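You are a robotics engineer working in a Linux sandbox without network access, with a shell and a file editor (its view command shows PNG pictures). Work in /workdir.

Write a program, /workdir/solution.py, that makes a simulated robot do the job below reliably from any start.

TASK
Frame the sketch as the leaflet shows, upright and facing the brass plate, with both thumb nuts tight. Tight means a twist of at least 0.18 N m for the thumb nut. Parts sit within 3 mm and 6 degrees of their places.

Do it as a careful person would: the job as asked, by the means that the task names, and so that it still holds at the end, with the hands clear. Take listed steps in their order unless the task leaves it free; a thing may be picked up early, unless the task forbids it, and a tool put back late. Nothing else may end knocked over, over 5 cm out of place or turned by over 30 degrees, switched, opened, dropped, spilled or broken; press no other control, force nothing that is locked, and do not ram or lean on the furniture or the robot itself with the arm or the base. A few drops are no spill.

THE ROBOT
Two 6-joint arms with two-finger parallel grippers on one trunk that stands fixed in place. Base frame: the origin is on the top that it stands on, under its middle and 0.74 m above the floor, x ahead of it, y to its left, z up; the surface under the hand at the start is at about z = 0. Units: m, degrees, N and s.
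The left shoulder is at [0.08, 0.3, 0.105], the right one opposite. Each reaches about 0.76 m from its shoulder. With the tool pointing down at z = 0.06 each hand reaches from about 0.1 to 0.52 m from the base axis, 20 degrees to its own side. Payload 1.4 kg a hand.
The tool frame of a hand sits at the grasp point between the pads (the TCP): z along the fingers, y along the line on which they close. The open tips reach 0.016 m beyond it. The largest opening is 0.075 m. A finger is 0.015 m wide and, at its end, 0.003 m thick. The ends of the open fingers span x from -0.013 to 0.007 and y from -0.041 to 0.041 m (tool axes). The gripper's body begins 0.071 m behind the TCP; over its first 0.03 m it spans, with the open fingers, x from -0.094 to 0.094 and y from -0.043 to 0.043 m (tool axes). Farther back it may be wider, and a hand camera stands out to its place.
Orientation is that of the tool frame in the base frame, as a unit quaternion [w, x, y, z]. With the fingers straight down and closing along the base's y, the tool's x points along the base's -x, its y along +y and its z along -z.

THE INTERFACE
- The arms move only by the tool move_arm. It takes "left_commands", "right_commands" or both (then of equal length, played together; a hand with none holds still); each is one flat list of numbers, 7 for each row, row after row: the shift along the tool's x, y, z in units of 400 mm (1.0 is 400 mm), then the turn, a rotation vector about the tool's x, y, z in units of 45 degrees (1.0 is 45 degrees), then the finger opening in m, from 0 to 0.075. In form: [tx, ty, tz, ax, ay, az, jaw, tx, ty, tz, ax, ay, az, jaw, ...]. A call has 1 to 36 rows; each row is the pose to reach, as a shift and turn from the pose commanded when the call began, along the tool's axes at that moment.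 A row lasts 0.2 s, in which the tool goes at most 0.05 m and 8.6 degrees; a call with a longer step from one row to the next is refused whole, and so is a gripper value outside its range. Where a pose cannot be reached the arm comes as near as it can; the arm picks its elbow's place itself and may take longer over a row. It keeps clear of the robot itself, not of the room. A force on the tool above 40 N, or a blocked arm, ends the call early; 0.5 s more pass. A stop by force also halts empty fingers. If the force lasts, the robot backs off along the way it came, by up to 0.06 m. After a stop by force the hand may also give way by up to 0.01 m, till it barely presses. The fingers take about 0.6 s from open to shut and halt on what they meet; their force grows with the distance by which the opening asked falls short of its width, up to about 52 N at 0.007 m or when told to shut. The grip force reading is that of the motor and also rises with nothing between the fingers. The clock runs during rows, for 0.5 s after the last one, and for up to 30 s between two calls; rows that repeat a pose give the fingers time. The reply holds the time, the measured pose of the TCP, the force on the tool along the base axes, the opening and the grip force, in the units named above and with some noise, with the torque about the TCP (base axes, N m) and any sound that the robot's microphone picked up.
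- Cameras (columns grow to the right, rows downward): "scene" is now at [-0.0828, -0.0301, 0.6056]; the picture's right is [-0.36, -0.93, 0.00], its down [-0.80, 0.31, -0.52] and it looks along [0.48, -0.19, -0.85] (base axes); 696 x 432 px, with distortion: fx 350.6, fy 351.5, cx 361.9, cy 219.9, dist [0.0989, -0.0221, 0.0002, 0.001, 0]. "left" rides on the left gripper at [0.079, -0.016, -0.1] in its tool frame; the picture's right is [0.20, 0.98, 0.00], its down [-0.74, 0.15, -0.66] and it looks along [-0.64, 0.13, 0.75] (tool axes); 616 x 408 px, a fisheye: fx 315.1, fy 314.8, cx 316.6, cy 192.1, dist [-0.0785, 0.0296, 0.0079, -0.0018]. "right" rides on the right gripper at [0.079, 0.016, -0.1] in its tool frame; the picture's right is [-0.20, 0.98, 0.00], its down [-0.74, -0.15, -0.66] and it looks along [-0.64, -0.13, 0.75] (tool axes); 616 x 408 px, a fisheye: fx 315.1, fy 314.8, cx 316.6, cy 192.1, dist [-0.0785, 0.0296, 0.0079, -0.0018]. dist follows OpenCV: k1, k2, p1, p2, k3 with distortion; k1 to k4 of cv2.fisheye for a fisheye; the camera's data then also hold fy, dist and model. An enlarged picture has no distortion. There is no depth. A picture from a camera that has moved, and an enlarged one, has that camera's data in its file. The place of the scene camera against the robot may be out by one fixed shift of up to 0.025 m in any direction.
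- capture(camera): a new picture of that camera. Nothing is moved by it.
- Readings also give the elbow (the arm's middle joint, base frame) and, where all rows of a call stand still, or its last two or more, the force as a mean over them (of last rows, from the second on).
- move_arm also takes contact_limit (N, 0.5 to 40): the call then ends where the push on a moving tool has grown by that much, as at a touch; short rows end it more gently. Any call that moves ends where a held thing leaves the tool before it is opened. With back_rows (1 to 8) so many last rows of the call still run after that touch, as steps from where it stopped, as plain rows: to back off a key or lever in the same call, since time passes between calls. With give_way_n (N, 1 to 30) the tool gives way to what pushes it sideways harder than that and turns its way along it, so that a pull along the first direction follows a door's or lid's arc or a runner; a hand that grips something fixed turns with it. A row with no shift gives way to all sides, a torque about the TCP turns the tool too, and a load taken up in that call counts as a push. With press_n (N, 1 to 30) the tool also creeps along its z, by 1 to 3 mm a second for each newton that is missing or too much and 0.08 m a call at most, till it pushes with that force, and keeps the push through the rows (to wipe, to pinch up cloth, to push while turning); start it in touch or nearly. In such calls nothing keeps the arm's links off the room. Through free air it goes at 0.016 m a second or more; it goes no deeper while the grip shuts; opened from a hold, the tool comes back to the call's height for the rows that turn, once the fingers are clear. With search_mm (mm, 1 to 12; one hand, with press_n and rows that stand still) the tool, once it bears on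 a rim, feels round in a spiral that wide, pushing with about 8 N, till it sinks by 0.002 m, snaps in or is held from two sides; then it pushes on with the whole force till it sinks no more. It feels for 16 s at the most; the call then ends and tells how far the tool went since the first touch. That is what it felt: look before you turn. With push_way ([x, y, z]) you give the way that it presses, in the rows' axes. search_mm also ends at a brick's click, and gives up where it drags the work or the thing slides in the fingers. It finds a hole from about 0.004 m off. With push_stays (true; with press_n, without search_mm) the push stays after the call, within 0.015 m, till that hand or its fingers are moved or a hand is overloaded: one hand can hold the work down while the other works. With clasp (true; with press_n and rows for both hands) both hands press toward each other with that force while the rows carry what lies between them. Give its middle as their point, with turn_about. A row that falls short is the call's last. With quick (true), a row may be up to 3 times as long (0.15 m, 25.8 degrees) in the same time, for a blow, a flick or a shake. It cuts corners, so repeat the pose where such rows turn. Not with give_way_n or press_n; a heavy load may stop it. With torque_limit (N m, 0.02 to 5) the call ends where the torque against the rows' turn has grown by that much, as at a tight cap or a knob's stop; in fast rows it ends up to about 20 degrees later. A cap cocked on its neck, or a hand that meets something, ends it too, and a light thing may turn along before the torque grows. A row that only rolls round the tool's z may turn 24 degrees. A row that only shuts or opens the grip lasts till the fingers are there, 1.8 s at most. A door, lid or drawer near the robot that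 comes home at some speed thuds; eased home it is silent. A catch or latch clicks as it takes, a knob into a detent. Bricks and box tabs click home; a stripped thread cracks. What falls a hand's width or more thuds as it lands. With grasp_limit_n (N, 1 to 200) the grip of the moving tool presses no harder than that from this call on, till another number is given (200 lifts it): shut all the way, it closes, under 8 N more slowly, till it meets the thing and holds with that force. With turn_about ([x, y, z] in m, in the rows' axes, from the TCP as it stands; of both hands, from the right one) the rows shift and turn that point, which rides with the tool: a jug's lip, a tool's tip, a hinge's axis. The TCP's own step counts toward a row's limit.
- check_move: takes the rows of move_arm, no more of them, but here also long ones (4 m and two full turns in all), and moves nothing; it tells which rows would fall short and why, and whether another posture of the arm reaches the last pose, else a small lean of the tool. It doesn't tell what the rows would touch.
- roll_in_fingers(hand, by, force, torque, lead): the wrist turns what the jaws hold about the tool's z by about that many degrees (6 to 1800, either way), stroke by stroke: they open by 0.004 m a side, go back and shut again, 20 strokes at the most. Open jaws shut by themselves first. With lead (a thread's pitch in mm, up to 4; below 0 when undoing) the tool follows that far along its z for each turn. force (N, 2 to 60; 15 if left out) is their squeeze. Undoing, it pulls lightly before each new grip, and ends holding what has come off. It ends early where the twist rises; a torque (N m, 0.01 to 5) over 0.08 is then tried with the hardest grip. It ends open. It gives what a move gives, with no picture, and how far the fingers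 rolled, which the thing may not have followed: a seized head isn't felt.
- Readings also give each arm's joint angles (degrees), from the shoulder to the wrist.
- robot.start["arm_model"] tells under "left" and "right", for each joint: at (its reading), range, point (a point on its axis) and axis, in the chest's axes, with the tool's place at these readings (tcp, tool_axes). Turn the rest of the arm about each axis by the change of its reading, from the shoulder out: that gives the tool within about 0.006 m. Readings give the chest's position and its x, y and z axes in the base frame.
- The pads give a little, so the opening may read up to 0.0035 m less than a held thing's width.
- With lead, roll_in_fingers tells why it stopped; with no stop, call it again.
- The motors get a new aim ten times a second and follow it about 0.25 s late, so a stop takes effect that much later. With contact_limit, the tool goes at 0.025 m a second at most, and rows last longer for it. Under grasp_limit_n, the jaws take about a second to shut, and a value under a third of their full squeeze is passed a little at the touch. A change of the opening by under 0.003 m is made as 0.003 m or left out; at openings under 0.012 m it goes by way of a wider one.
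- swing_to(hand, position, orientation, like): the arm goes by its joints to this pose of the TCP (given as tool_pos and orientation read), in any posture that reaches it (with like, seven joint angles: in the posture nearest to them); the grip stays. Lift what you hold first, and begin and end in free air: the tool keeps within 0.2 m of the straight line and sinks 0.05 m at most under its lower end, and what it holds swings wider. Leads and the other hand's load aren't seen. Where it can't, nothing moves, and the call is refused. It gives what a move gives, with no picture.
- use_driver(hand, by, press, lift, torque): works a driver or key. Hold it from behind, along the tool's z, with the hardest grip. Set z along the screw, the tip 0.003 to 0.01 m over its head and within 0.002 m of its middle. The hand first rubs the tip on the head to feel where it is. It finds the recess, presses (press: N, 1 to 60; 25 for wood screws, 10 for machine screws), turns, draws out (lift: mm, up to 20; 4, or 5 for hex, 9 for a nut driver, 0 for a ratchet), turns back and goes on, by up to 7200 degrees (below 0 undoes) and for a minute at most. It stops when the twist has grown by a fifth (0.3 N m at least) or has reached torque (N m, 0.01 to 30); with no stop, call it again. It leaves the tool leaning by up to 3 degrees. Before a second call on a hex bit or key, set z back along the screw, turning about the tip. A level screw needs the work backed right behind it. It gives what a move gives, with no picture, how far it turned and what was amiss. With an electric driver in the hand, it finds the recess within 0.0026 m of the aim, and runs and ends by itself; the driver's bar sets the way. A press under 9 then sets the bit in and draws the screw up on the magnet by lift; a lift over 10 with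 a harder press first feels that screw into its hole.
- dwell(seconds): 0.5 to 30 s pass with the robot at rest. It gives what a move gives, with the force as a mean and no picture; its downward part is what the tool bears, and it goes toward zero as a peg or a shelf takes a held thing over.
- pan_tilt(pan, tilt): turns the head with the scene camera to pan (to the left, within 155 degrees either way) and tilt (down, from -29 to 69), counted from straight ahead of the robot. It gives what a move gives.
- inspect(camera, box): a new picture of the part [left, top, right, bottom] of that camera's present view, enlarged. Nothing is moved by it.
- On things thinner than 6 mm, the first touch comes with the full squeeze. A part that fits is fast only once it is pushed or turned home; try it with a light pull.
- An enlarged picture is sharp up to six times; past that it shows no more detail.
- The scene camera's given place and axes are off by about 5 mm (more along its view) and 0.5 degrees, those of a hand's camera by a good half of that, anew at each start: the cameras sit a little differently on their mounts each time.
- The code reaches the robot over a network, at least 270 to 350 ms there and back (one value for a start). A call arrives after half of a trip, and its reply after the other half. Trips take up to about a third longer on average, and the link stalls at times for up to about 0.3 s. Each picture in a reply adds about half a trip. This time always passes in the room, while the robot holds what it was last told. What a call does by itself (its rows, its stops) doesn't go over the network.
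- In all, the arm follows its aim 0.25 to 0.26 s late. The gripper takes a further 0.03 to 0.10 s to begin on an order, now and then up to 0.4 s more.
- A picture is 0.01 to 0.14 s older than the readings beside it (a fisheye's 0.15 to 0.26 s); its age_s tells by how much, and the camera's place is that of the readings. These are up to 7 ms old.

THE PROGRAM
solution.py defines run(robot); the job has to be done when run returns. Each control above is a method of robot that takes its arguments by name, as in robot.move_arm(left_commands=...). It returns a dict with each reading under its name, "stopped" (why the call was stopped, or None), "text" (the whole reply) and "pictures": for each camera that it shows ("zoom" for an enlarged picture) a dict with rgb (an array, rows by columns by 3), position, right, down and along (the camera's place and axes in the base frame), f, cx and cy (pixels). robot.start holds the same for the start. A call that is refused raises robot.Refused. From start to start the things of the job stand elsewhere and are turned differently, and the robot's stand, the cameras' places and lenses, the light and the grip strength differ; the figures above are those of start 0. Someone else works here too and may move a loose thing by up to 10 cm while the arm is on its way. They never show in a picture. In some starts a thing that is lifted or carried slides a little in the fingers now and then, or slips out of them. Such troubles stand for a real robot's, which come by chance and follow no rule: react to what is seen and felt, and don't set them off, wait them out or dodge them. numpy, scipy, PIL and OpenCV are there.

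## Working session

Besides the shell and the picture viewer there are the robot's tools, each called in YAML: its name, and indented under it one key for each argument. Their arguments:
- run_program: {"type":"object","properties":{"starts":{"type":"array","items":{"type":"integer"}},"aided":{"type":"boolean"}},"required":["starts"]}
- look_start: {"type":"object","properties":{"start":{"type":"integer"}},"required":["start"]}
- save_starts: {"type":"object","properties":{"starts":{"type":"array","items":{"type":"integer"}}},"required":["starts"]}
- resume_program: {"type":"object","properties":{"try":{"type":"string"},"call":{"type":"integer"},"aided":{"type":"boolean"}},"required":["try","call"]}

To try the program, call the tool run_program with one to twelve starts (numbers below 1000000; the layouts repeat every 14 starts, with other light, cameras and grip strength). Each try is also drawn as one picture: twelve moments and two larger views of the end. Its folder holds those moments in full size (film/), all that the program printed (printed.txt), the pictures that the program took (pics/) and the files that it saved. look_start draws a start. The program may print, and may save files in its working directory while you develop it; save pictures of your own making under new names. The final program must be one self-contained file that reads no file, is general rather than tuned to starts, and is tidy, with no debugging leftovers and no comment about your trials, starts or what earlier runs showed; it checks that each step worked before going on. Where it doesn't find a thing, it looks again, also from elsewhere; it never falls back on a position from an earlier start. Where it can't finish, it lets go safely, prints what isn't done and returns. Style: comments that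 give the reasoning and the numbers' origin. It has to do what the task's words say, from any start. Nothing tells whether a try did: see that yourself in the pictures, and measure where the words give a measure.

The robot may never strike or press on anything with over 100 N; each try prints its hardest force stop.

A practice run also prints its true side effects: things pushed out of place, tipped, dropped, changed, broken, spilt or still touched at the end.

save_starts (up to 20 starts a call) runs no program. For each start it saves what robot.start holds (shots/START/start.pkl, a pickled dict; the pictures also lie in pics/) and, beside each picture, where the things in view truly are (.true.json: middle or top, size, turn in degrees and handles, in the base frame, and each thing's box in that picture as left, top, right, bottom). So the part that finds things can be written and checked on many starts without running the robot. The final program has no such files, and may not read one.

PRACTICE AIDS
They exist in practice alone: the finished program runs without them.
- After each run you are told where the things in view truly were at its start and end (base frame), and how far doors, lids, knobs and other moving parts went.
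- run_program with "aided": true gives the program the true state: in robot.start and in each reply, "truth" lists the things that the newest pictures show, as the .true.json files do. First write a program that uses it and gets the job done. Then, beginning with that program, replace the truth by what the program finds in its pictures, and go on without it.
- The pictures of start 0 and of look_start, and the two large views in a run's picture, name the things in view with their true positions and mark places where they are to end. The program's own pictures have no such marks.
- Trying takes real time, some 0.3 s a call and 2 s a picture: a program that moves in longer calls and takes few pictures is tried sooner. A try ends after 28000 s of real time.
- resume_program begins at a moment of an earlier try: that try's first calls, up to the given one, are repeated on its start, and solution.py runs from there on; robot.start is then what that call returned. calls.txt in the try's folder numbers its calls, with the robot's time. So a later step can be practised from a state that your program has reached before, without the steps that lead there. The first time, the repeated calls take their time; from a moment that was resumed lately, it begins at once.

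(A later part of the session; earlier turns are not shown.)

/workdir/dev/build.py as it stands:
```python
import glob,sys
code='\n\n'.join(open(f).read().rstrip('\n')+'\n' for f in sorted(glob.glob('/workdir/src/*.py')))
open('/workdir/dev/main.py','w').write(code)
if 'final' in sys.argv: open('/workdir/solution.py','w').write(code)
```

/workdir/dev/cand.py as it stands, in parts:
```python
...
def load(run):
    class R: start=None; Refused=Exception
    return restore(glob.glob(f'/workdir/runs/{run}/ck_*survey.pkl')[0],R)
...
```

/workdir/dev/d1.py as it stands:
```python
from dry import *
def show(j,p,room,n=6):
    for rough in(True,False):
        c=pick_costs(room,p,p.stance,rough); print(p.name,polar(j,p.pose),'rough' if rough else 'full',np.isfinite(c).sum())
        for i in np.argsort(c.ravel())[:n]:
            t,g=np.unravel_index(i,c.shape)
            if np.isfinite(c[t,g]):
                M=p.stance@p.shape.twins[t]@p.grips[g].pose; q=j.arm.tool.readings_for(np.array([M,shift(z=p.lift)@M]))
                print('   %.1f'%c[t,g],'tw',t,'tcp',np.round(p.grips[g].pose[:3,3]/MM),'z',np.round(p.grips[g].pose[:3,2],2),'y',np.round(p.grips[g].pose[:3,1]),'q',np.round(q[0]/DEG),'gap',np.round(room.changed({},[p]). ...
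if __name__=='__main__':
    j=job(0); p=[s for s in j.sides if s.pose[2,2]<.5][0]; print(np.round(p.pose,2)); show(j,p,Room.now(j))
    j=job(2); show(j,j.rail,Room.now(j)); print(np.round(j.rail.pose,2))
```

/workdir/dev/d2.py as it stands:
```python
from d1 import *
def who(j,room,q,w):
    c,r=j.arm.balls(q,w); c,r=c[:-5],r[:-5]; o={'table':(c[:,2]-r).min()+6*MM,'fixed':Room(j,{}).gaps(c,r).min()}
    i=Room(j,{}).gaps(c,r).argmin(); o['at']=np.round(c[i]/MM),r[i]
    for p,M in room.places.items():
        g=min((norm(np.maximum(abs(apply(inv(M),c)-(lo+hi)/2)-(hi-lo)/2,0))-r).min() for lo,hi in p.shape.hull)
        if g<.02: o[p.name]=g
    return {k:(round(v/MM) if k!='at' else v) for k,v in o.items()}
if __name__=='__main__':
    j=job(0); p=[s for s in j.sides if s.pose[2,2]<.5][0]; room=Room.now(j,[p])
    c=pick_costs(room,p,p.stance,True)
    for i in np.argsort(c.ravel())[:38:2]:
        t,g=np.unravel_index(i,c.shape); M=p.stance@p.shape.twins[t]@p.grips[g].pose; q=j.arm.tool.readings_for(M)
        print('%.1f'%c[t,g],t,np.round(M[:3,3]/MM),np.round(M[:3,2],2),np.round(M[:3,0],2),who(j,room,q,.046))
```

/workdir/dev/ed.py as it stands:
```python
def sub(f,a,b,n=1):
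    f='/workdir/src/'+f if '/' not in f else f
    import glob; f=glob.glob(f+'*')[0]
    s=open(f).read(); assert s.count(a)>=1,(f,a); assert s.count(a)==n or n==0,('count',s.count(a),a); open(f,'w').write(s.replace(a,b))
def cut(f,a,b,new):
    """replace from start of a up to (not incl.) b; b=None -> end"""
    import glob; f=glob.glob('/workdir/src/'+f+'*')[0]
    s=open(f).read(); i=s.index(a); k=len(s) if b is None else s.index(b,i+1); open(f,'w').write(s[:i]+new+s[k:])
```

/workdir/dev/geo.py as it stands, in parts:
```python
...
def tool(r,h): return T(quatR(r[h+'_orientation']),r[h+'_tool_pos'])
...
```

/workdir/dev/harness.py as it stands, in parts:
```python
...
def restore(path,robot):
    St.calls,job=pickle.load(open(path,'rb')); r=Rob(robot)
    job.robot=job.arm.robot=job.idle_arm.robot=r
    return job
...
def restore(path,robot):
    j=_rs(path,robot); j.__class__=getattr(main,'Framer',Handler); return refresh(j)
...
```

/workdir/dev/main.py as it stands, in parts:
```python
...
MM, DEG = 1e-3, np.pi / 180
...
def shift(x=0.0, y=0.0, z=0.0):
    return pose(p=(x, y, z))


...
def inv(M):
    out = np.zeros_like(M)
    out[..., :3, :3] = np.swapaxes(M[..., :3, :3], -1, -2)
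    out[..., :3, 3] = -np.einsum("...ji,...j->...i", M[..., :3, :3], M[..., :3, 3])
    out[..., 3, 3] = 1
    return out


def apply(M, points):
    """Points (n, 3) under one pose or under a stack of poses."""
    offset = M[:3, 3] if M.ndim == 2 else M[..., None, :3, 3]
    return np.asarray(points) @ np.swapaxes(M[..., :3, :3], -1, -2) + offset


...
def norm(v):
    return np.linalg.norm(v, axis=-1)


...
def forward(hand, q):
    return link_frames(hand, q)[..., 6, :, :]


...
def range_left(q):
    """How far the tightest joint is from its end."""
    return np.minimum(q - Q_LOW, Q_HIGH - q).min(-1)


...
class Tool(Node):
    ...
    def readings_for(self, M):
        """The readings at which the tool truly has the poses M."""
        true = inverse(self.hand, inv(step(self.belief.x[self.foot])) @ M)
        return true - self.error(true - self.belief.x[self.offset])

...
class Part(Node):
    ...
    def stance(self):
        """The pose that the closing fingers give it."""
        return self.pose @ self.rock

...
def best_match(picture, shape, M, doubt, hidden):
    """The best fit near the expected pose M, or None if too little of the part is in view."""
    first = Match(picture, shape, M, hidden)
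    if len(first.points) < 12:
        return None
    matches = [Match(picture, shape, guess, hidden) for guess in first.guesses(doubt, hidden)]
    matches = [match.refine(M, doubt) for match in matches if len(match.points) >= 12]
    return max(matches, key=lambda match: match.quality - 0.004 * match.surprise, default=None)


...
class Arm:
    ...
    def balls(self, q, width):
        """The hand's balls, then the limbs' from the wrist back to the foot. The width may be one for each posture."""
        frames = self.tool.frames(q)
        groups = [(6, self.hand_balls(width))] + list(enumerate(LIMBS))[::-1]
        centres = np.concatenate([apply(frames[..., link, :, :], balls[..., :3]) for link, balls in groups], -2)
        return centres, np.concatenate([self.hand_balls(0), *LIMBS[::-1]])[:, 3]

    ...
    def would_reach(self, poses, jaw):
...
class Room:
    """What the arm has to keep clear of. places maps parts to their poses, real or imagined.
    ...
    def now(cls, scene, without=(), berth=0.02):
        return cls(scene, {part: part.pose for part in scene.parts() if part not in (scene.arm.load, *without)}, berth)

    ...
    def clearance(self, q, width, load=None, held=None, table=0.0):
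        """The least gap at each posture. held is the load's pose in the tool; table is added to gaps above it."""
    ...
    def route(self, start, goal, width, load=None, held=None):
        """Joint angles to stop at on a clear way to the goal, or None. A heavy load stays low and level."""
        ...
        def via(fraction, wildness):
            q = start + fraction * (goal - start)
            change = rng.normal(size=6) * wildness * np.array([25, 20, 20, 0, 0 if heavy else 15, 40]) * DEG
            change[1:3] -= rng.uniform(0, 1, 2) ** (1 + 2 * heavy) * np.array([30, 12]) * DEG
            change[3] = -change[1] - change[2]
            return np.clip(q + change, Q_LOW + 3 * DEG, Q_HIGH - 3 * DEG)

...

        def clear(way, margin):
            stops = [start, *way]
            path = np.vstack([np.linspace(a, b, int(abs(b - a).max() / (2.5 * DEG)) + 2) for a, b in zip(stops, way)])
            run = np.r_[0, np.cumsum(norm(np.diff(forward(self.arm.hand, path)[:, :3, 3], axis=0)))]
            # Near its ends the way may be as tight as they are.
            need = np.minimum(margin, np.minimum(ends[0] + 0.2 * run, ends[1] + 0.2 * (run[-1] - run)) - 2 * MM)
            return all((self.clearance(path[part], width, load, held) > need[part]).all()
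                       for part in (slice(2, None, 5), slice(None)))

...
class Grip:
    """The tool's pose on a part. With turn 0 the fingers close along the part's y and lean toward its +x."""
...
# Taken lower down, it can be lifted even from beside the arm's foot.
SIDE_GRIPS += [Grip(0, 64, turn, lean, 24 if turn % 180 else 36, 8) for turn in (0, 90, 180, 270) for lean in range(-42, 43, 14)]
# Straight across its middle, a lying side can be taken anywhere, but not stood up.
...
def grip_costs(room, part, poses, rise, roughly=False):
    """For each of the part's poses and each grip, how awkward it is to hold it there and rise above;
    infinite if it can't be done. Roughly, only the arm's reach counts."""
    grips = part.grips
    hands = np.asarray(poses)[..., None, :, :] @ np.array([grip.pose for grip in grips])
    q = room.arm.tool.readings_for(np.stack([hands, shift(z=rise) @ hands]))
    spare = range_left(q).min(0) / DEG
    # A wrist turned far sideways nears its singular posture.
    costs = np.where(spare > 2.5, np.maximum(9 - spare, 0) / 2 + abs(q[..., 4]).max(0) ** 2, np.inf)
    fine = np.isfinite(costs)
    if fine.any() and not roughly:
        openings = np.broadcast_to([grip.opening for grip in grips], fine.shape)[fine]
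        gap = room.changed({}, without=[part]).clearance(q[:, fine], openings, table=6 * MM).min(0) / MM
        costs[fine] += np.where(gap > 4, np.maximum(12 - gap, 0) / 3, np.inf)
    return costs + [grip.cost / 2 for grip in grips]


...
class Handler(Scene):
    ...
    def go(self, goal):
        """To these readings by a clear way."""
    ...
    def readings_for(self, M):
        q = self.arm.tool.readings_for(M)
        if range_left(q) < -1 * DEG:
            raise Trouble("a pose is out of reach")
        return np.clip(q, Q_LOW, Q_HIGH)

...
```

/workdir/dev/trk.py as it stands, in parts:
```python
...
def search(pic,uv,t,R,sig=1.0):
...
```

```bash
cd /workdir; grep -vE "^\[[0-9]+ [0-9]+s\]    see" runs/039_start10/log.txt | awk -F'[][ ]' '$2>=90' | cut -c1-230 | head -30; echo; awk -F'[][ ]' '$2>=755 && $2<=790' runs/039_start2/log.txt | cut -c1-260
```

```text
[90 122s] seated [True, True] [-0.3  0.3  0.2] [0.  0.3 0.5]
[90 122s] CHECKPOINT s2
[90 122s] STEP second side
[97 124s] asked side 4 2 7.644039572306495
[101 125s] asked side 4 2 7.644039572306495
[101 126s] plan inf [ 0.  0. 82.] [  -0. -124.   -0.] (np.float64(13.052647780305156), '[ 0.  0. 64.] [-180.    0.    0.]', '[ 209.  -515.4    0. ] [  -0.   -0. -146.]')
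[101 128s] TROUBLE no clear way for the arm
[111 131s] asked side 4 1 7.702335657405968
[115 132s] asked side 4 1 7.702335657405968
[115 133s] plan inf [ 0.  0. 82.] [  -0. -124.   -0.] (np.float64(13.548186321380097), '[ 0.  0. 64.] [178.7  -0.   21.9]', '[ 208.4 -514.7    0. ] [  -0.   -0. -146.]')
[115 135s] TROUBLE no clear way for the arm
[124 138s] asked side 4 1 7.688102071497934
[128 139s] asked side 4 1 7.688102071497934
[128 140s] plan inf [ 0.  0. 82.] [  -0. -124.   -0.] (np.float64(14.926387854895284), '[ 0.  0. 64.] [178.7  -0.   21.9]', '[ 208.4 -514.7    0. ] [  -0.   -0. -146.]')
[128 142s] TROUBLE no clear way for the arm
[136 145s] asked side 4 1 7.687759167630604
[140 145s] asked side 4 1 7.687759167630604
[140 147s] plan inf [ 0.  0. 82.] [  -0. -124.   -0.] (np.float64(13.302345245619442), '[ 0.  0. 64.] [178.7  -0.   21.9]', '[ 208.3 -514.7    0. ] [  -0.   -0. -146.]')
[140 149s] TROUBLE no clear way for the arm
[148 152s] asked side 4 0 inf
[152 153s] asked side 4 0 inf
[152 162s] plan inf [ 0.  0. 82.] [  -0. -124.   -0.] None
[156 163s] asked side 4 0 inf
[160 164s] asked side 4 0 inf
[164 165s] asked side 4 0 inf
[168 166s] asked side 4 0 inf
[173 170s] asked side 0 0 inf
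[173 172s] TROUBLE the side is out of reach
[185 179s] asked side 4 1 7.685301583435644
[189 180s] asked side 4 1 7.685301583435644

[756 606s]   turned 170 0.0 0.0245
[760 608s]    see right top rail True n73 q0.90 s0 c1.00 [ 0.2  0.4 -0.3] [-0.  -0.   0.1]
[760 608s]    see right thumb nut True n160 q0.86 s0 c1.00 [0.  0.1 0.1] [-0.  0.  0.]
[760 608s] nut True [-79.1   0.7 133.8] [-0.2  0.   0. ]
[763 616s]   turned 170 -0.01 0.0241
[767 619s]    see right top rail True n78 q0.84 s0 c1.00 [ 0.3 -0.3 -0.4] [-0.1  0.  -0.1]
[767 619s]    see right thumb nut True n160 q0.85 s0 c1.00 [0.  0.2 0.2] [-0.   0.1 -0. ]
[767 619s] nut True [-79.1   0.8 133.3] [-0.2  0.   0. ]
[770 626s] move_arm | stopped in row 6 (right hand): the torque grew by the amount asked; the commanded pose is now the measured one | right joints allow a turn about the tool's z of: [60.0, -190.0] ; stopped in row 6 (right hand): the torque grew by the amoun
[770 626s]   turned 148 0.15 0.0248
[771 628s]   turned 158 0.24 0.0248
[772 629s]   turned 168 0.15 0.0248
[773 631s]   turned 170 0.11 0.0248
[777 637s]    WIDER right top rail ['q0.61 n53', 'q0.68 n54']
[777 637s]    see right top rail True n54 q0.68 s6 c0.80 [-5.7 -0.8  0.1] [ 0.1  0.1 -0.2]
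[777 637s]    WIDER right thumb nut ['q0.67 n130', 'q0.82 n159']
[777 637s]    see right thumb nut True n159 q0.82 s9 c1.00 [3.8 4.9 0.9] [-1.1 -0.5 -0.3]
[777 637s] nut True [-79.1   0.8 132.8] [-0.2  0.   0. ]
[778 639s] TROUBLE the fingers missed the thumb nut
[781 642s]    WIDER scene base ['q0.23 n309', 'q0.28 n309']
[781 642s]    see scene base False n309 q0.28 s12 c0.20 [-1.8 -6.6 -1.2] [-0.  -0.2 -1.4]
[782 643s]    see scene base True n291 q0.86 s18 c0.45 [ -0.1 -17.5   0. ] [  0.1  -0.  -11.6]
[783 644s]    see scene rack True n532 q0.94 s0 c1.00 [ 0. -0.  0.] [ 0. -0. -0.]
[784 645s]    see scene thumb nut True n148 q0.71 s1 c1.00 [-0. -0.  0.] [-0.   0.   0.6]
[784 645s] stroke 170.0
[786 648s]    see right thumb nut True n154 q0.88 s3 c1.00 [-1.2 -1.9  1.1] [-0.3  0.3  0.1]
[789 652s]    see right top rail True n109 q0.80 s6 c0.91 [ 1.2 -0.9 -2. ] [-0.2  0.2 -0.1]
[789 652s]    WIDER right thumb nut ['q0.61 n151', 'q0.84 n155']
[789 652s]    see right thumb nut True n155 q0.84 s6 c0.98 [-0.6  3.6  3.1] [-0.6  0.1 -0.1]
[789 652s] nut True [-79.    1.6 133.1] [-0.3  0.   0. ]
[790 654s] TROUBLE the fingers missed the thumb nut
```

```bash
cd /workdir; awk -F'[][ ]' '$2>=655 && $2<=705' runs/039_start0/log.txt | cut -c1-330;  grep stroke runs/039_start*/log.txt
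```

```text
[657 580s]    see right top rail True n37 q0.88 s0 c1.00 [-0.2 -0.   0. ] [-0.1  0.   0. ]
[657 580s]    see right thumb nut True n162 q0.89 s0 c1.00 [0.1 0.1 0.1] [0. 0. 0.]
[657 580s] nut True [-78.8   0.3 133.3] [0.1 0.1 0. ]
[660 585s]   turned 145 0.1 0.0244
[664 588s]    see right top rail True n42 q0.88 s0 c1.00 [-0.4 -0.4 -0.1] [-0.1  0.   0.1]
[664 588s]    see right thumb nut True n162 q0.85 s0 c1.00 [0.2 0.1 0.2] [ 0. -0.  0.]
[664 588s] nut True [-78.8   0.3 133. ] [ 0.1  0.1 -0. ]
[666 590s] move_arm | stopped in row 3 (right hand): the torque grew by the amount asked; the commanded pose is now the measured one | right joints allow a turn about the tool's z of: [200.0, -40.0] ; stopped in row 3 (right hand): the torque grew by the amount asked; the commanded pose is now the measured one
[666 590s]   turned 6 0.15 0.0248
[667 591s]   turned 16 0.24 0.0248
[668 592s]   turned 26 0.22 0.0248
[669 594s]   turned 36 0.28 0.0244
[670 595s]   turned 46 0.44 0.0244
[672 597s] move_arm | None | right hand out of reach, approached as far as the arm can: row 9 (row 9: joint 4 at its end (1 is at the shoulder); short by 0.005 m and 0.0 degrees) ; right joints allow a turn about the tool's z of: [150.0, -90.0]
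[672 597s] TROUBLE the arm fell short
[674 597s] move_arm | None | right hand out of reach, approached as far as the arm can: row 1 (row 1: joint 4 at its end (1 is at the shoulder); short by 0.018 m and 6.0 degrees) ; right joints allow a turn about the tool's z of: [150.0, -90.0]
[674 597s] TROUBLE the arm fell short
[676 598s] move_arm | None | right hand out of reach, approached as far as the arm can: row 1 (row 1: joint 4 at its end (1 is at the shoulder); short by 0.004 m and 1.0 degrees) ; right joints allow a turn about the tool's z of: [150.0, -90.0]
[676 598s] TROUBLE the arm fell short
[678 598s] move_arm | None | right hand out of reach, approached as far as the arm can: row 1 (row 1: joint 4 at its end (1 is at the shoulder); short by 0.009 m and 3.0 degrees) ; right joints allow a turn about the tool's z of: [150.0, -90.0]
[678 598s] TROUBLE the arm fell short
[681 600s]    see scene base True n256 q0.95 s33 c0.57 [ 0.5  1.5 -0.1] [ 0.2  0.2 -2.2]
[682 600s]    see scene rack True n338 q0.92 s0 c0.97 [-0.  0. -0.] [-0. -0.  0.]
[683 601s]    see scene thumb nut True n130 q0.82 s0 c1.00 [-0.  0.  0.] [-0.  -0.   0.3]
[683 601s] stroke 155.00000000000003
[685 602s]    see right thumb nut True n156 q0.89 s5 c1.00 [0.6 2.7 0.4] [ 0.3 -0.  -0.2]
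[688 604s]    see right top rail True n34 q0.88 s2 c1.00 [-0.1  0.7 -1.1] [ 0.  -0.2 -0. ]
[688 604s]    see right thumb nut True n160 q0.73 s4 c1.00 [0.1 0.4 0.4] [-0.   0.  -0.2]
[688 604s] nut True [-78.6   0.4 133. ] [ 0.  0. -0.]
[690 606s] move_arm | stopped in row 3 (right hand): the torque grew by the amount asked; the commanded pose is now the measured one | right joints allow a turn about the tool's z of: [200.0, -40.0] ; stopped in row 3 (right hand): the torque grew by the amount asked; the commanded pose is now the measured one
[690 606s]   turned 2 0.15 0.0248
[691 607s]   turned 12 0.24 0.0244
[692 608s]   turned 22 0.43 0.0244
[694 610s] move_arm | None | right hand out of reach, approached as far as the arm can: row 5 (row 5: joint 4 at its end (1 is at the shoulder); short by 0.005 m and 0.0 degrees) ; right joints allow a turn about the tool's z of: [10.0, -60.0]
[694 610s] TROUBLE the arm fell short
[696 611s] move_arm | None | right hand out of reach, approached as far as the arm can: row 1 (row 1: joint 4 at its end (1 is at the shoulder); short by 0.013 m and 5.0 degrees) ; right joints allow a turn about the tool's z of: [10.0, -60.0]
[696 611s] TROUBLE the arm fell short
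[698 612s] move_arm | None | right hand out of reach, approached as far as the arm can: row 1 (row 1: joint 4 at its end (1 is at the shoulder); short by 0.007 m and 2.0 degrees) ; right joints allow a turn about the tool's z of: [10.0, -60.0]
[698 612s] TROUBLE the arm fell short
[700 614s] move_arm | None | right hand out of reach, approached as far as the arm can: row 1 (row 1: joint 4 at its end (1 is at the shoulder); short by 0.006 m and 0.0 degrees) ; right joints allow a turn about the tool's z of: [10.0, -60.0]
[700 614s] TROUBLE the arm fell short
[700 614s] UNFINISHED too many setbacks
[701 615s] move_arm | None | right hand out of reach, approached as far as the arm can: row 15 (row 15: joint 4 at its end (1 is at the shoulder); short by 0.005 m and 3.0 degrees) ; right joints allow a turn about the tool's z of: [150.0, -100.0]
runs/039_start0/log.txt:[554 450s] stroke 144.99999999999997
runs/039_start0/log.txt:[683 601s] stroke 155.00000000000003
runs/039_start2/log.txt:[678 490s] stroke 170.0
runs/039_start2/log.txt:[784 645s] stroke 170.0
runs/039_start2/log.txt:[795 658s] stroke 170.00000000000003
runs/039_start2/log.txt:[806 669s] stroke 169.99999999999997
runs/039_start2/log.txt:[817 677s] stroke 170.0
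runs/039_start2/log.txt:[828 686s] stroke 170.0
runs/039_start2/log.txt:[839 694s] stroke 170.0
runs/039_start2/log.txt:[850 702s] stroke 170.0
runs/039_start5/log.txt:[461 532s] stroke 160.00000000000003
runs/039_start5/log.txt:[1020 838s] stroke 160.00000000000003
```

```bash
cd /workdir; grep -E "turned|settled|STEP|\] down" runs/039_start5/log.txt | awk -F'[][ ]' '$2>=440 && $2<=1130' | cut -c1-200 | uniq -f2 | head -90; grep turned runs/039_start[02]/log.txt | awk '{printf "%s:%s ", $4,$5}'
```

```text
[440 495s]   settled [-0.13  0.57 -3.83] [-0.1  0.6 -3.8] [-0.2  0.4 -0. ] [ 0.03 -0.34 -0.64  0.39  0.03  0.05]
[441 498s]   settled [ 1.73 -0.75  3.2 ] [ 1.7 -0.8  3.2] [ 0.2 -0.7 -0.3] [ 0.12 -0.29 -0.25  0.39  0.03  0.05]
[442 500s]   settled [-1.44 -0.96  1.9 ] [-1.4 -1.   1.9] [ 0.2  0.  -0. ] [ 0.2   0.02 -0.25  0.13  0.13  0.08]
[445 504s]   settled [-0.96  0.39 -2.74] [-1.   0.4 -2.7] [-0.3  0.4  0.2] [ 0.13 -0.21 -0.34  0.13  0.13  0.08]
[446 507s]   settled [-0.85 -0.63 -0.23] [-0.9 -0.6 -0.2] [-0.3 -0.   0.1] [ 0.13 -0.15 -0.43  0.13  0.13  0.08]
[447 509s]   settled [-0.61  1.04  0.67] [-0.6  1.   0.7] [-0.2 -0.1  0.3] [ 0.05 -0.11 -0.42  0.13  0.13  0.08]
[448 512s]   settled [ 0.04 -0.11  1.07] [ 0.  -0.1  1.1] [-0.2 -0.2  0.1] [ 0.05 -0.04 -0.41  0.13  0.13  0.08]
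[451 518s]   settled [ 0.23 -0.46  0.73] [ 0.2 -0.5  0.7] [-0.5 -0.4  0.1] [ 0.05 -0.01 -0.39  0.13  0.13  0.08]
[459 530s] STEP tightening it
[469 547s]   turned 160 0.02 0.0243
[476 558s]   turned 160 0.02 0.0246
[483 566s]   turned 160 0.0 0.025
[490 574s]   turned 160 0.01 0.0243
[497 583s]   turned 160 -0.01 0.0246
[504 590s]   turned 160 0.06 0.025
[511 598s]   turned 160 0.03 0.0243
[518 606s]   turned 160 0.03 0.0246
[525 613s]   turned 160 0.03 0.025
[532 623s]   turned 160 0.0 0.0243
[539 636s]   turned 160 0.01 0.0246
[546 651s]   turned 160 -0.01 0.025
[553 664s]   turned 160 0.05 0.0243
[559 672s]   turned 102 0.15 0.0243
[560 674s]   turned 112 0.24 0.0243
[561 675s]   turned 122 0.32 0.0243
[567 679s] STEP second thumb nut
[651 694s] down [-9.2  0.5  0.3] [ 0.1 -1.3 -0.4]
[738 715s] down [-8.8  1.2  0. ] [-0.6 -1.3  0.3]
[823 740s] down [-8.7  2.4 -0.6] [-0.3 -1.3 -0. ]
[908 773s] down [-8.6  2.7  0.9] [-0.4 -1.3 -0.2]
[993 800s] down [-5.8  1.5 -2.9] [-0.6 -1.   0.4]
[1004 815s]   settled [ 1.13  1.38 -2.47] [ 1.1  1.4 -2.5] [-0.3  0.2 -0.2] [ 1.01 -0.69 -0.03  0.65 -0.44  1.15]
[1005 819s]   settled [-0.77  0.02  0.61] [-0.8  0.   0.6] [1.1 0.5 0.5] [ 0.91 -0.46 -0.06  0.65 -0.44  1.15]
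[1006 822s]   settled [1.2  1.64 0.34] [1.2 1.6 0.3] [ 0.4 -0.3  0.1] [ 1.13 -0.55  0.22  0.64 -0.72  1.56]
[1007 825s]   settled [-0.67 -1.74 -1.07] [-0.7 -1.7 -1.1] [-0.2 -0.1  0.8] [ 1.1  -0.56 -0.07  0.64 -0.72  1.56]
[1010 830s]   settled [ 0.01 -0.27  0.48] [ 0.  -0.3  0.5] [-0.1 -0.1 -0.2] [ 1.04 -0.54 -0.01  0.57 -0.77  1.25]
[1018 837s] STEP tightening it
[1029 848s]   turned 160 0.01 0.0243
[1036 859s]   turned 160 0.02 0.025
[1043 871s]   turned 160 0.04 0.025
[1050 884s]   turned 160 -0.04 0.0243
[1057 894s]   turned 160 0.01 0.025
[1064 901s]   turned 160 0.04 0.025
[1071 909s]   turned 160 0.09 0.0243
[1078 916s]   turned 160 0.05 0.0246
[1085 924s]   turned 160 0.04 0.025
[1092 933s]   turned 160 0.01 0.0246
[1099 942s]   turned 160 0.0 0.0246
[1106 951s]   turned 160 0.02 0.025
[1113 962s]   turned 160 -0.03 0.0246
[1119 974s]   turned 108 0.15 0.0243
[1120 976s]   turned 118 0.22 0.0243
[1121 978s]   turned 128 0.32 0.0243
145:0.03 145:0.01 145:0.03 145:0.04 145:0.04 145:0.01 145:0.0 145:0.04 145:0.06 145:0.02 145:0.05 145:-0.01 145:-0.01 145:0.03 145:0.1 6:0.15 16:0.24 26:0.22 36:0.28 46:0.44 2:0.15 12:0.24 22:0.43 170:0.07 170:0.03 170:0.03 170:0.06 170:0.02 170:0.01 170:0.03 170:-0.01 170:0.05 170:-0.02 170:0.0 170:-0.01 148:0.15 158:0.24 168:0.15 170:0.11 
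```

```bash
cd /workdir; grep -h "nut on" runs/03[09]_start*/log.txt; for f in runs/03[09]_start*/log.txt; do grep -E "\] nut True|move_arm \| stopped" $f | grep -B1 "stopped in row" | grep "nut True"; done; cat > solution.py <<'E'
import sys; sys.path.insert(0,'/workdir/dev')
from harness import *
def run(robot):
    j=restore('/workdir/runs/035_start10/ck_24_survey.pkl',robot)
    j.go(j.LOOKOUT-np.array([70,0,0,0,0,80])*DEG)
    p=j.sides[0]; room=Room.now(j,[p,j.sides[1]],0); out=[]
    for z,turn,lean in itertools.product((82,64,45),(0,90,160,180,200,270),range(-70,71,14)):
        g=Grip(0,z,turn,lean,24 if turn%180==90 else 36,0); M=p.stance@g.pose; q=j.arm.tool.readings_for(np.array([M,shift(z=p.lift)@M]))
        if range_left(q).min()>-3*DEG: out.append((room.clearance(q,g.opening,table=6*MM).min()/MM,z,turn,lean,M,q,g))
    class W:
        Refused=robot.Refused
        def check_move(s,**k):
            o=robot.check_move(**k); W.t=o['text']; return o
    j.arm.robot=W(); D=[]
    for gap,z,turn,lean,M,q,g in out:
        ok=j.arm.would_reach([shift(z=p.lift)@M,M],g.opening); D.append((gap,z,turn,lean,q,W.t))
    pickle.dump(D,open('D.pkl','wb'))
E
ls runs/035_start10/ck*
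```

```text
[464 641s] nut on [-78.9  -0.  139.1] [ 0.   0.1 -0. ]
[588 810s] nut on [ 79.5   0.2 138.4] [-0.1  0.1  0. ]
[290 369s] nut on [-78.9   0.1 139. ] [0.2 0.1 0. ]
[424 535s] nut on [ 79.2  -0.  139.3] [0.  0.2 0. ]
[551 448s] nut on [-79.    0.  138.6] [-0.2  0.2 -0. ]
[675 488s] nut on [-78.9  -0.1 138.5] [-0.1  0.1 -0. ]
[459 530s] nut on [-78.9   0.1 138.3] [-0.1  0.1  0. ]
[1018 837s] nut on [ 79.1  -0.2 138.5] [ 0.1 -0.1  0. ]
[555 768s] nut True [-78.    0.9 134. ] [ 0.3  0.2 -0. ]
[686 950s] nut True [ 79.9   0.3 133.2] [ 0.1  0.2 -0. ]
[388 491s] nut True [-79.1   0.8 132.8] [ 0. -0. -0.]
[514 657s] nut True [ 78.8   0.2 137.3] [-0.   0.1 -0. ]
[664 588s] nut True [-78.8   0.3 133. ] [ 0.1  0.1 -0. ]
[688 604s] nut True [-78.6   0.4 133. ] [ 0.  0. -0.]
[767 619s] nut True [-79.1   0.8 133.3] [-0.2  0.   0. ]
[557 667s] nut True [-79.1   0.3 133.1] [-0.1  0.1  0. ]
[1117 967s] nut True [ 79.    1.4 133. ] [-0.1 -0.1  0. ]
runs/035_start10/ck_24_survey.pkl
```

resume_program:
  try: "035_start10"
  call: 24
  aided: true

```text
start 10: the program ran to its end; ended at 75 s after 91 calls; force stops 0; side effects: none; picture: runs/040_start10/film.png
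truly, at the start (base frame, m): frame base middle [0.159, -0.002, 0.073], turned -68.0 degrees; frame side middle [0.129, -0.394, 0.051], turned 55.0 degrees; frame side middle [0.179, -0.459, 0.051], turned -10.0 degrees; ball and cone sketch middle [0.403, -0.247, 0.053], turned -85.0 degrees; window mount middle [0.368, -0.25, 0.053], turned -85.0 degrees; acrylic pane middle [0.328, -0.253, 0.053], turned -85.0 degrees; top rail middle [0.292, -0.04, 0.007], turned -98.0 degrees; thumb nut middle [0.255, -0.284, 0.009], turned 93.0 degrees; thumb nut middle [0.278, -0.416, 0.009], turned 83.0 degrees; manikin chest middle [0.351, 0.26, 0.05], turned -90.0 degrees; manikin thigh middle [0.351, 0.375, 0.05], turned -90.0 degrees; sheet rack middle [0.366, -0.25, 0.012], turned -85.0 degrees; manikin forearm middle [0.281, 0.297, 0.052], turned -90.0 degrees; manikin forearm middle [0.281, 0.227, 0.052], turned -90.0 degrees; manikin shin middle [0.288, 0.375, 0.05], turned -90.0 degrees; peg board middle [0.283, 0.3, 0.021], turned -90.0 degrees
truly, at the end (base frame, m): frame base middle [0.159, -0.002, 0.073], turned -68.0 degrees; frame side middle [0.129, -0.394, 0.051], turned 55.0 degrees; frame side middle [0.179, -0.459, 0.051], turned -10.0 degrees; ball and cone sketch middle [0.403, -0.247, 0.053], turned -85.0 degrees; window mount middle [0.368, -0.25, 0.053], turned -85.0 degrees; acrylic pane middle [0.328, -0.253, 0.053], turned -85.0 degrees; top rail middle [0.292, -0.04, 0.007], turned -98.0 degrees; thumb nut middle [0.255, -0.284, 0.009], turned 93.0 degrees; thumb nut middle [0.278, -0.416, 0.009], turned 83.0 degrees; manikin chest middle [0.351, 0.26, 0.05], turned -90.0 degrees; manikin thigh middle [0.351, 0.375, 0.05], turned -90.0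 degrees; manikin forearm middle [0.281, 0.297, 0.052], turned -90.0 degrees; manikin forearm middle [0.281, 0.227, 0.052], turned -90.0 degrees; manikin shin middle [0.288, 0.375, 0.05], turned -90.0 degrees; peg board middle [0.283, 0.3, 0.021], turned -90.0 degrees; manikin upper arm middle [0.213, 0.263, 0.033], turned -90.0 degrees
```

```bash
cd /workdir/dev; cat > n5.py <<'E'
import pickle,re,numpy as np
from main import *
D=pickle.load(open('../runs/040_start10/D.pkl','rb'))
T={}
for gap,z,turn,lean,q,t in D:
    m=re.search(r'short: row (\d+).*\(row \d+: (.......)',t)
    T[z,turn,lean]='%3d/%2d:%-4s'%(gap,range_left(q).min()/DEG,'ok' if not m else m.group(1)+m.group(2)[0])
L=range(-70,71,14)
print('       ',*['%11d'%l for l in L])
for z in (82,64,45):
  for turn in (0,90,160,180,200,270): print('%3d%4d'%(z,turn),*[T.get((z,turn,l),' '*11) for l in L])
E
python n5.py
```

```text
                -70         -56         -42         -28         -14           0          14          28          42          56          70
 82   0                                       0/-2:8j    -1/ 0:12j    0/ 0:11j                                                             
 82  90                                                                                                                                    
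 82 160                                       9/-1:8j     6/ 0:ok     4/ 0:ok     4/-1:9j                                                  
 82 180                                      19/-2:7j    15/ 0:ok     9/ 2:ok     2/ 2:ok     0/-1:8j                                      
 82 200                                                  24/ 0:ok    18/ 4:ok     7/ 6:ok    -3/ 4:ok                                      
 82 270                                                  -6/ 0:ok   -16/ 5:24t  -27/10:18t  -38/15:12t  -42/16:10t                         
 64   0 -21/ 0:9t    -1/ 0:ok    -2/ 1:ok    -4/ 2:ok    -4/ 3:ok    -3/ 3:ok     0/ 0:12j                                                 
 64  90                                                                                                                                    
 64 160               4/-1:8j     9/ 0:ok     6/ 2:ok     4/ 4:ok     3/ 4:ok     2/ 2:ok                                                  
 64 180                          23/-1:8j    18/ 1:ok    12/ 4:ok     6/ 6:ok     0/ 6:ok    -4/ 1:ok                                      
 64 200                                      24/ 0:ok    24/ 4:ok    15/ 7:ok     5/10:ok    -5/ 8:ok   -11/ 0:21t                         
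 64 270                                      -1/-1:8j   -11/ 3:ok   -23/ 9:19t  -36/14:13t  -49/18:11t  -42/18:9t                          
 45   0 -40/ 4:9t    -3/ 5:ok     0/ 6:ok    -2/ 7:ok    -5/ 7:ok    -7/ 7:ok    -5/ 3:ok                                                  
 45  90                                                                                                                                    
 45 160 -40/ 0:18t  -11/ 3:24t    8/ 5:ok     4/ 7:ok     1/ 8:ok     0/ 8:ok    -1/ 6:ok     0/ 0:ok                                      
 45 180               4/ 0:12j   15/ 2:ok    13/ 6:ok    11/ 9:ok     2/10:ok    -3/10:ok    -7/ 5:23t   -5/-2:8j                          
 45 200                          13/ 0:ok    12/ 4:ok    12/ 8:ok    12/12:ok     1/14:ok    -7/12:21t  -11/ 4:16t                         
 45 270                           5/-2:7j    -2/ 2:ok   -15/ 8:22t  -31/13:14t  -45/18:11t  -49/21:10t  -42/16:8t   -43/ 0:7t              
```

```bash
cd /workdir/dev; cat > n7.py <<'E'
from d2 import *
from n3own import own
class R: start=None; Refused=Exception
j=restore(glob.glob('/workdir/runs/039_start10/ck_*s2.pkl')[0],R); p=[s for s in j.sides if s.parent is j.table][0]
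room=Room.now(j,berth=0)
print('start',room.clearance(j.arm.q,.056)/MM,j.arm.q/DEG)
for z,lean in((82,0),(82,-7),(64,0),(64,-14),(52,-14),(52,-28)):
    g=Grip(0,z,180,lean,36,0); q=j.arm.tool.readings_for(shift(z=p.lift)@p.stance@g.pose); t=time.time()
    w=room.route(j.arm.q,q,g.opening); print(z,lean,np.round(q/DEG),np.round(room.clearance(q,g.opening)/MM),w and np.round(np.array(w)/DEG),time.time()-t,who(j,room,q,g.opening),own(j,q,g.opening))
E
cat > n3own.py <<'E'
from main import *
def own(j,q,w):
    frames=j.arm.tool.frames(q); c,r=j.arm.balls(q,w); c,r=c[:-5],r[:-5]
    off=apply(inv(frames[1]),c[:-12]); off[:,2]-=np.clip(off[:,2],0,.264); g=norm(off)-.045-r[:-12]; return round(g.min()/MM),int(g.argmin())
E
python n7.py
```

```text
start 11.363504158303968 [ 73.5    8.51  92.12  56.81 -19.3  -33.3 ]
82 0 [-68. -29. 124.  86.  -1.  57.] 14.0 [[ 50.  -5.  90.  77. -19. -27.]
 [-51. -29. 113.  85.  -3.  43.]
 [-68. -29. 124.  86.  -1.  57.]] 0.08318185806274414 {'table': 117, 'fixed': -5, 'at': (array([ 100., -365.,  177.]), np.float64(0.012)), 'side': 14} (27, 47)
82 -7 [-74. -25. 124.  87.  -6.  51.] 14.0 [[ 50.  -5.  90.  77. -19. -28.]
 [-56. -26. 113.  85.  -8.  37.]
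 [-74. -25. 124.  87.  -6.  51.]] 0.08508825302124023 {'table': 117, 'fixed': -4, 'at': (array([  93., -372.,  190.]), np.float64(0.014)), 'side': 14} (27, 47)
64 0 [-68. -30. 129.  82.  -1.  57.] 10.0 None 1.3989906311035156 {'table': 99, 'fixed': -8, 'at': (array([  98., -365.,  173.]), np.float64(0.014)), 'side': 10} (23, 67)
64 -14 [-80. -21. 127.  84. -10.  45.] 10.0 None 1.4742674827575684 {'table': 98, 'fixed': 0, 'at': (array([  89., -378.,  170.]), np.float64(0.014)), 'side': 10} (25, 62)
52 -14 [-80. -21. 130.  82. -10.  45.] 10.0 None 1.3873929977416992 {'table': 86, 'fixed': 0, 'at': (array([  89., -378.,  158.]), np.float64(0.014)), 'side': 10} (22, 72)
52 -28 [-87. -10. 129.  84. -17.  35.] 10.0 None 1.3610014915466309 {'table': 87, 'fixed': 7, 'at': (array([  87., -384.,  141.]), np.float64(0.012)), 'side': 10} (25, 72)
```

```bash
cd /workdir/dev; cat > /tmp/e.py <<'E'
import sys; sys.path.insert(0,'/workdir/dev')
from ed import *
cut('70','        def clear(way, margin):','        return None\n\n\n# ---','''        def clear(way, margin, tight_for=0.0):
            stops = [start, *way]
            path = np.vstack([np.linspace(a, b, int(abs(b - a).max() / (2.5 * DEG)) + 2) for a, b in zip(stops, way)])
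            run = np.r_[0, np.cumsum(norm(np.diff(forward(self.arm.hand, path)[:, :3, 3], axis=0)))]
            # Near its ends the way may be as tight as they are.
            near_ends = ends[:, None] + 0.2 * (np.array([run, run[-1] - run]) - tight_for)
            need = np.maximum(np.minimum(margin, near_ends.min(0)), min(ends.min(), 6 * MM)) - 2 * MM
            return all((self.clearance(path[part], width, load, held) > need[part]).all()
                       for part in (slice(2, None, 5), slice(None)))

        if clear([goal], 0.02):
            return [goal]
        for margin, wildness, tight_for in ((0.02, 0.25, 0), (0.02, 1.0, 0), (0.012, 0.6, 0), (0.014, 0.2, 0.04), (0.01, 0.5, 0.06)):
            ways = [[via(rng.uniform(), wildness), goal] for _ in range(60)]
            ways += [[via(rng.uniform(-0.1, 0.3), wildness / 2), via(rng.uniform(0.7, 1.1), wildness / 2), goal]
                     for _ in range(140)]
            for way in sorted(ways, key=cost):
                if clear(way, margin, tight_for):
                    return way
''')
sub('70','''    spare = range_left(q).min(0) / DEG
''','''    spare = np.minimum(range_left(q[0]), range_left(q[1]) + 1.5 * DEG) / DEG   # the upper pose needn't be met exactly
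''') if 0 else None
sub('70','''SIDE_GRIPS += [Grip(0, 64, turn, lean, 24 if turn % 180 else 36, 8) for turn in (0, 90, 180, 270) for lean in range(-42, 43, 14)]''',
'''SIDE_GRIPS += [Grip(0, z, turn, lean, 24 if turn % 180 else 36, (100 - z) / 5)
               for z in (67, 52) for turn in (0, 90, 180, 270) for lean in (-28, -14, 0, 14, 28)]''')
E
python /tmp/e.py; python build.py; python n7.py
```

```text
start 11.363504158303968 [ 73.5    8.51  92.12  56.81 -19.3  -33.3 ]
82 0 [-68. -29. 124.  86.  -1.  57.] 14.0 [[ 50.  -5.  90.  77. -19. -27.]
 [-51. -29. 113.  85.  -3.  43.]
 [-68. -29. 124.  86.  -1.  57.]] 0.07832789421081543 {'table': 117, 'fixed': -5, 'at': (array([ 100., -365.,  177.]), np.float64(0.012)), 'side': 14} (27, 47)
82 -7 [-74. -25. 124.  87.  -6.  51.] 14.0 [[ 50.  -5.  90.  77. -19. -28.]
 [-56. -26. 113.  85.  -8.  37.]
 [-74. -25. 124.  87.  -6.  51.]] 0.0801551342010498 {'table': 117, 'fixed': -4, 'at': (array([  93., -372.,  190.]), np.float64(0.014)), 'side': 14} (27, 47)
64 0 [-68. -30. 129.  82.  -1.  57.] 10.0 [[-57. -32. 122.  85.  -2.  50.]
 [-68. -30. 129.  82.  -1.  57.]] 1.3597617149353027 {'table': 99, 'fixed': -8, 'at': (array([  98., -365.,  173.]), np.float64(0.014)), 'side': 10} (23, 67)
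64 -14 [-80. -21. 127.  84. -10.  45.] 10.0 [[ 45. -10.  97.  76. -18. -20.]
 [-76. -24. 123.  85.  -9.  37.]
 [-80. -21. 127.  84. -10.  45.]] 1.5187067985534668 {'table': 98, 'fixed': 0, 'at': (array([  89., -378.,  170.]), np.float64(0.014)), 'side': 10} (25, 62)
52 -14 [-80. -21. 130.  82. -10.  45.] 10.0 [[ 36.  -5.  97.  74. -15. -14.]
 [-86. -32. 124.  85. -12.  46.]
 [-80. -21. 130.  82. -10.  45.]] 1.5599534511566162 {'table': 86, 'fixed': 0, 'at': (array([  89., -378.,  158.]), np.float64(0.014)), 'side': 10} (22, 72)
52 -28 [-87. -10. 129.  84. -17.  35.] 10.0 [[  32.  -24.   91.   85.  -17.  -20.]
 [-104.  -29.  127.   85.  -14.   42.]
 [ -87.  -10.  129.   84.  -17.   35.]] 1.7737643718719482 {'table': 87, 'fixed': 7, 'at': (array([  87., -384.,  141.]), np.float64(0.012)), 'side': 10} (25, 72)
```

```bash
cd /workdir; sed -n '778,800p' runs/039_start2/calls.txt | cut -c1-200; dev/v 039_start2 3 460 0777 0789 0800
```

```text
778 1275.4 s move_arm
779 1277.3 s move_arm
780 1280.2 s move_arm
781 1280.7 s inspect
782 1281.7 s inspect
783 1282.7 s inspect
784 1283.3 s inspect
785 1289.0 s move_arm
786 1289.4 s inspect
787 1293.0 s move_arm
788 1297.5 s move_arm
789 1297.8 s inspect
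790 1300.4 s move_arm
791 1302.3 s move_arm
792 1305.0 s move_arm
793 1305.4 s inspect
794 1306.2 s inspect
795 1306.9 s inspect
796 1312.6 s move_arm
797 1312.9 s inspect
798 1316.5 s move_arm
799 1320.9 s move_arm
800 1321.3 s inspect
6
```

View /tmp/a.png

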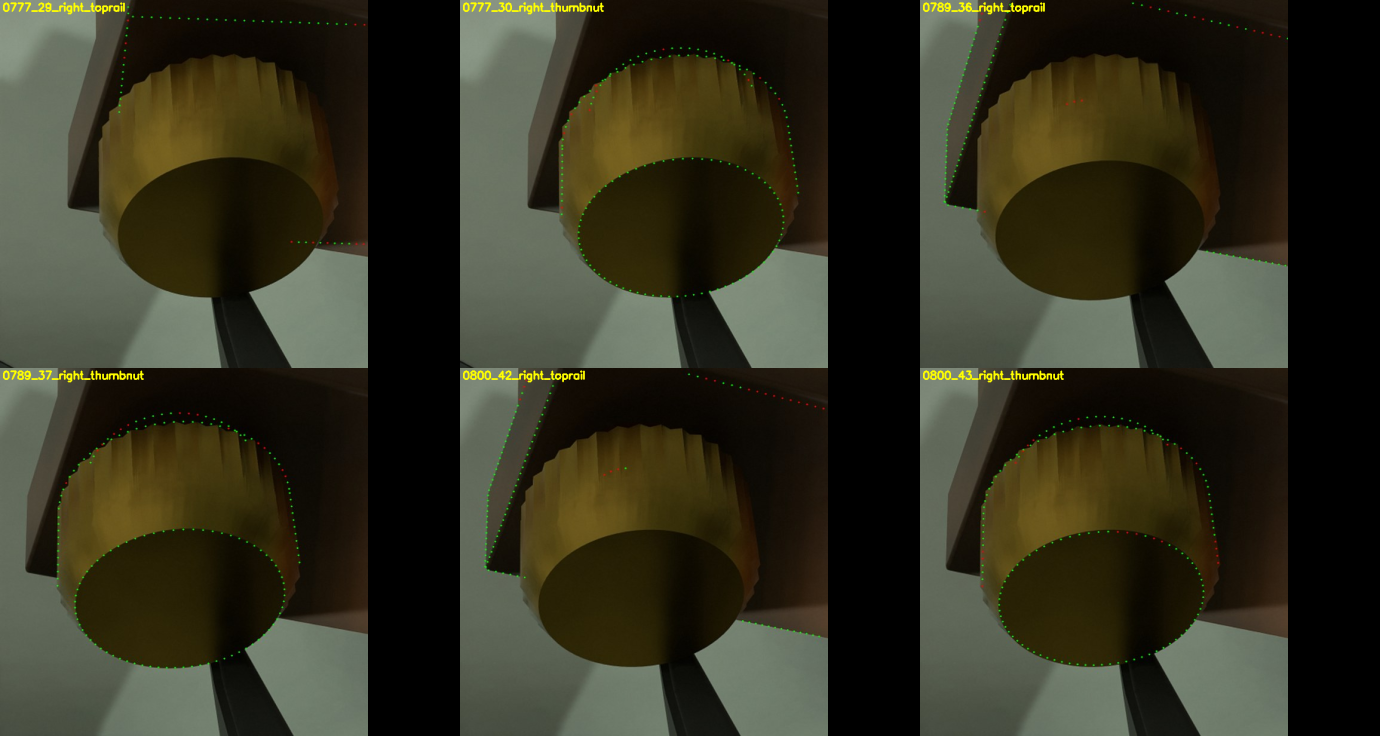

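```bash
cd /workdir/dev; python - <<'E'
import pickle
s=pickle.load(open('/workdir/shots/0/start.pkl','rb'))
print([(j['at'],j['range']) for j in s['arm_model']['right']['joints']] if 'joints' in s['arm_model']['right'] else s['arm_model']['right'])
E
cat ../src/30_belief.py
```

```text
{'at': [0.45, 25.67, 0.0, 73.67, 81.77, 89.41, 0.75], 'range': [[-148.0, 173.0], [-88.0, 118.0], [0.0, 0.0], [2.0, 175.0], [-88.0, 88.0], [2.0, 178.0], [-118.0, 118.0]], 'point': [[0.06, -0.3, -0.0409], [0.08, -0.2998, 0.0], [0.08, -0.2998, 0.0], [0.1944, -0.2989, 0.238], [0.4459, -0.297, 0.2574], [0.4839, -0.2967, 0.1826], [0.4437, -0.2966, 0.1481]], 'axis': [[0.0, 0.0, 1.0], [-0.0078, 1.0, 0.0], [0.0, 0.0, 0.0], [-0.0078, 1.0, 0.0], [-0.0078, 1.0, 0.0], [-0.9998, -0.0078, 0.0195], [-0.0196, 0.0102, -0.9998]], 'slides': [False, False, False, False, False, False, False], 'tcp': [0.3972, -0.2951, 0.018], 'tool_axes': [[-0.9998, 0.0054, 0.0197], [0.0056, 0.9999, 0.0101], [-0.0196, 0.0102, -0.9998]]}
# ---------------------------------------------------------------- what is where
# The readings are several degrees and millimetres off, and the parts fit within one millimetre.
# So one Kalman filter holds the errors of arms and cameras together with the parts' poses.
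# Everything that has a pose is a node: locate() gives that pose and how it moves with the state.

def spread(shift_mm, turn_deg):
    """Six standard deviations for a pose."""
    return np.r_[np.broadcast_to(shift_mm, 3) * MM, np.broadcast_to(turn_deg, 3) * DEG]


class Belief:
    def __init__(self):
        self.x, self.P = np.zeros(0), np.zeros((0, 0))

    def add(self, sigmas):
        block = slice(len(self.x), len(self.x) + len(sigmas))
        self.x, self.P = np.pad(self.x, (0, len(sigmas))), np.pad(self.P, (0, len(sigmas)))
        self.loosen(block, sigmas)
        return block

    def loosen(self, block, sigmas):
        self.P[block, block] += np.diag(np.square(sigmas))

    def fade(self, block, keep, sigmas):
        """Keeps that share of what is known of the block and draws the rest anew."""
        keep = np.broadcast_to(keep, len(sigmas))
        self.x[block] *= keep
        self.P[block] *= keep[:, None]
        self.P[:, block] *= keep
        self.loosen(block, sigmas * np.sqrt(1 - keep ** 2))

    def update(self, node, viewer, misfit):
        """misfit(pose of node as viewer sees it) gives residuals of unit spread and their slopes."""
        prior = self.x.copy()
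        for _ in range(3):
            M, H = relation(node, viewer)
            residuals, slopes = misfit(M)
            weight = slopes.T @ slopes
            gain = self.P @ H.T @ np.linalg.inv(np.eye(6) + weight @ H @ self.P @ H.T)
            self.x = prior + gain @ (weight @ H @ (self.x - prior) - slopes.T @ residuals)
        self.P -= gain @ weight @ H @ self.P
        self.P = (self.P + self.P.T) / 2


def relation(node, viewer):
    """The node's pose in the viewer's axes, and how the state moves it along its own axes."""
    (M, J), (V, K) = node.locate(), viewer.locate()
    return inv(V) @ M, adjoint(inv(M)) @ (J - K)


class Node:
    """Something that rides on a parent node. The table is the node without a parent."""

    def __init__(self, belief, parent=None, local=np.eye(4), sigmas=np.zeros(6)):
        self.belief, self.parent, self.local = belief, parent, local
        self.block = belief.add(sigmas)

    def locate(self):
        if self.parent is None:
            return np.eye(4), np.zeros((6, len(self.belief.x)))
        M, J = self.parent.locate()
        M = M @ self.local @ step(self.belief.x[self.block])
        J[:, self.block] += adjoint(M)
        return M, J

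    @property
    def pose(self):
        return self.locate()[0]

    def seen_from(self, viewer):
        return inv(viewer.pose) @ self.pose

    def doubt(self, viewer):
        """Covariance of the pose relative to the viewer, along the node's own axes."""
        H = relation(self, viewer)[1]
        return H @ self.belief.P @ H.T

    def put(self, parent, local, sigmas=np.zeros(6)):
        """Starts anew from a guess."""
        self.parent, self.local = parent, local
        self.belief.fade(self.block, 0.0, sigmas)

    def hand_to(self, parent, twin=np.eye(4)):
        """Rides on that parent from now on, without moving. A twin gives a symmetric part other axes."""
        belief = self.belief
        M, H = relation(self, parent)
        self.parent, self.local, H = parent, M @ twin, adjoint(inv(twin)) @ H
        belief.x[self.block] = 0
        belief.P[self.block] = H @ belief.P
        belief.P[:, self.block] = belief.P @ H.T

    def loosen(self, sigmas, axes=np.eye(4)):
        """It may have moved by that much, along axes that are given in its own."""
        root = adjoint(axes) * sigmas
        self.belief.P[self.block, self.block] += root @ root.T


class Tool(Node):
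    """The true tool frame: each joint is off by a constant, by sag under load,
    by a bend that changes slowly with the posture, and by its play."""
    PLAY, BEND = np.full(6, 0.1 * DEG), np.full(6, 0.2 * DEG)

    def __init__(self, belief, hand):
        self.belief, self.hand = belief, hand
        self.q = None
        self.foot = belief.add(spread(12, (1, 1, 0.3)))
        self.offset = belief.add(np.array([1.5, 1.5, 1.5, 3, 3, 3]) * DEG)
        self.sag = belief.add(np.array([0, 0.1, 0.1, 0.3, 0.3, 0.3]) * DEG)   # per N m
        self.bend, self.play = belief.add(self.BEND), belief.add(self.PLAY)

    def read(self, q):
        if self.q is not None:
            moved = np.abs(q - self.q) / DEG
            self.belief.fade(self.play, np.exp(-moved / 2), self.PLAY)
            self.belief.fade(self.bend, np.exp(-(moved + moved[1:4].mean()) / 80), self.BEND)
        self.q = q

    def unsettle(self):
        self.belief.loosen(self.bend, 2 * self.BEND)

    def error(self, q):
        x = self.belief.x
        return x[self.offset] + x[self.bend] + x[self.play] + x[self.sag] * gravity_load(link_frames(self.hand, q))

    def frames(self, q):
        """The true frames of links and tool at the readings q."""
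        return step(self.belief.x[self.foot]) @ link_frames(self.hand, q + self.error(q))

    def readings_for(self, M):
        """The readings at which the tool truly has the poses M."""
        true = inverse(self.hand, inv(step(self.belief.x[self.foot])) @ M)
        return true - self.error(true - self.belief.x[self.offset])

    def locate(self):
        frames = self.frames(self.q)
        twists = joint_twists(frames)
        J = np.zeros((6, len(self.belief.x)))
        J[:, self.foot] = np.eye(6)
        J[:, self.offset] = J[:, self.bend] = J[:, self.play] = twists
        J[:, self.sag] = twists * gravity_load(frames)
        return frames[6], J


class Part(Node):
    """lift is the fingers' last stretch down to it, and its first way up."""

    def __init__(self, belief, name, shape, grips=(), lift=0.04, mass=0.04):
        super().__init__(belief)
        self.name, self.shape, self.grips, self.lift, self.mass = name, shape, grips, lift, mass
        self.rock = np.eye(4)

    @property
    def found(self):
        return self.parent is not None and (not isinstance(self.parent, Part) or self.parent.found)

    @property
    def stance(self):
        """The pose that the closing fingers give it."""
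        return self.pose @ self.rock

    def rest(self, M):
        """The pose M, moved over the table's origin."""
        return shift(*-apply(M, self.shape.middle)[:2]) @ M

    def slide(self, mm, degrees):
        """It may have moved that far over the table."""
        self.loosen(spread((mm, mm, 0.1), (0.05, 0.05, degrees)), pose(self.pose[:3, :3].T, self.shape.middle))

    def corners(self):
        return apply(self.pose, np.vstack([box_corners(*box) for box in self.shape.hull]))
```

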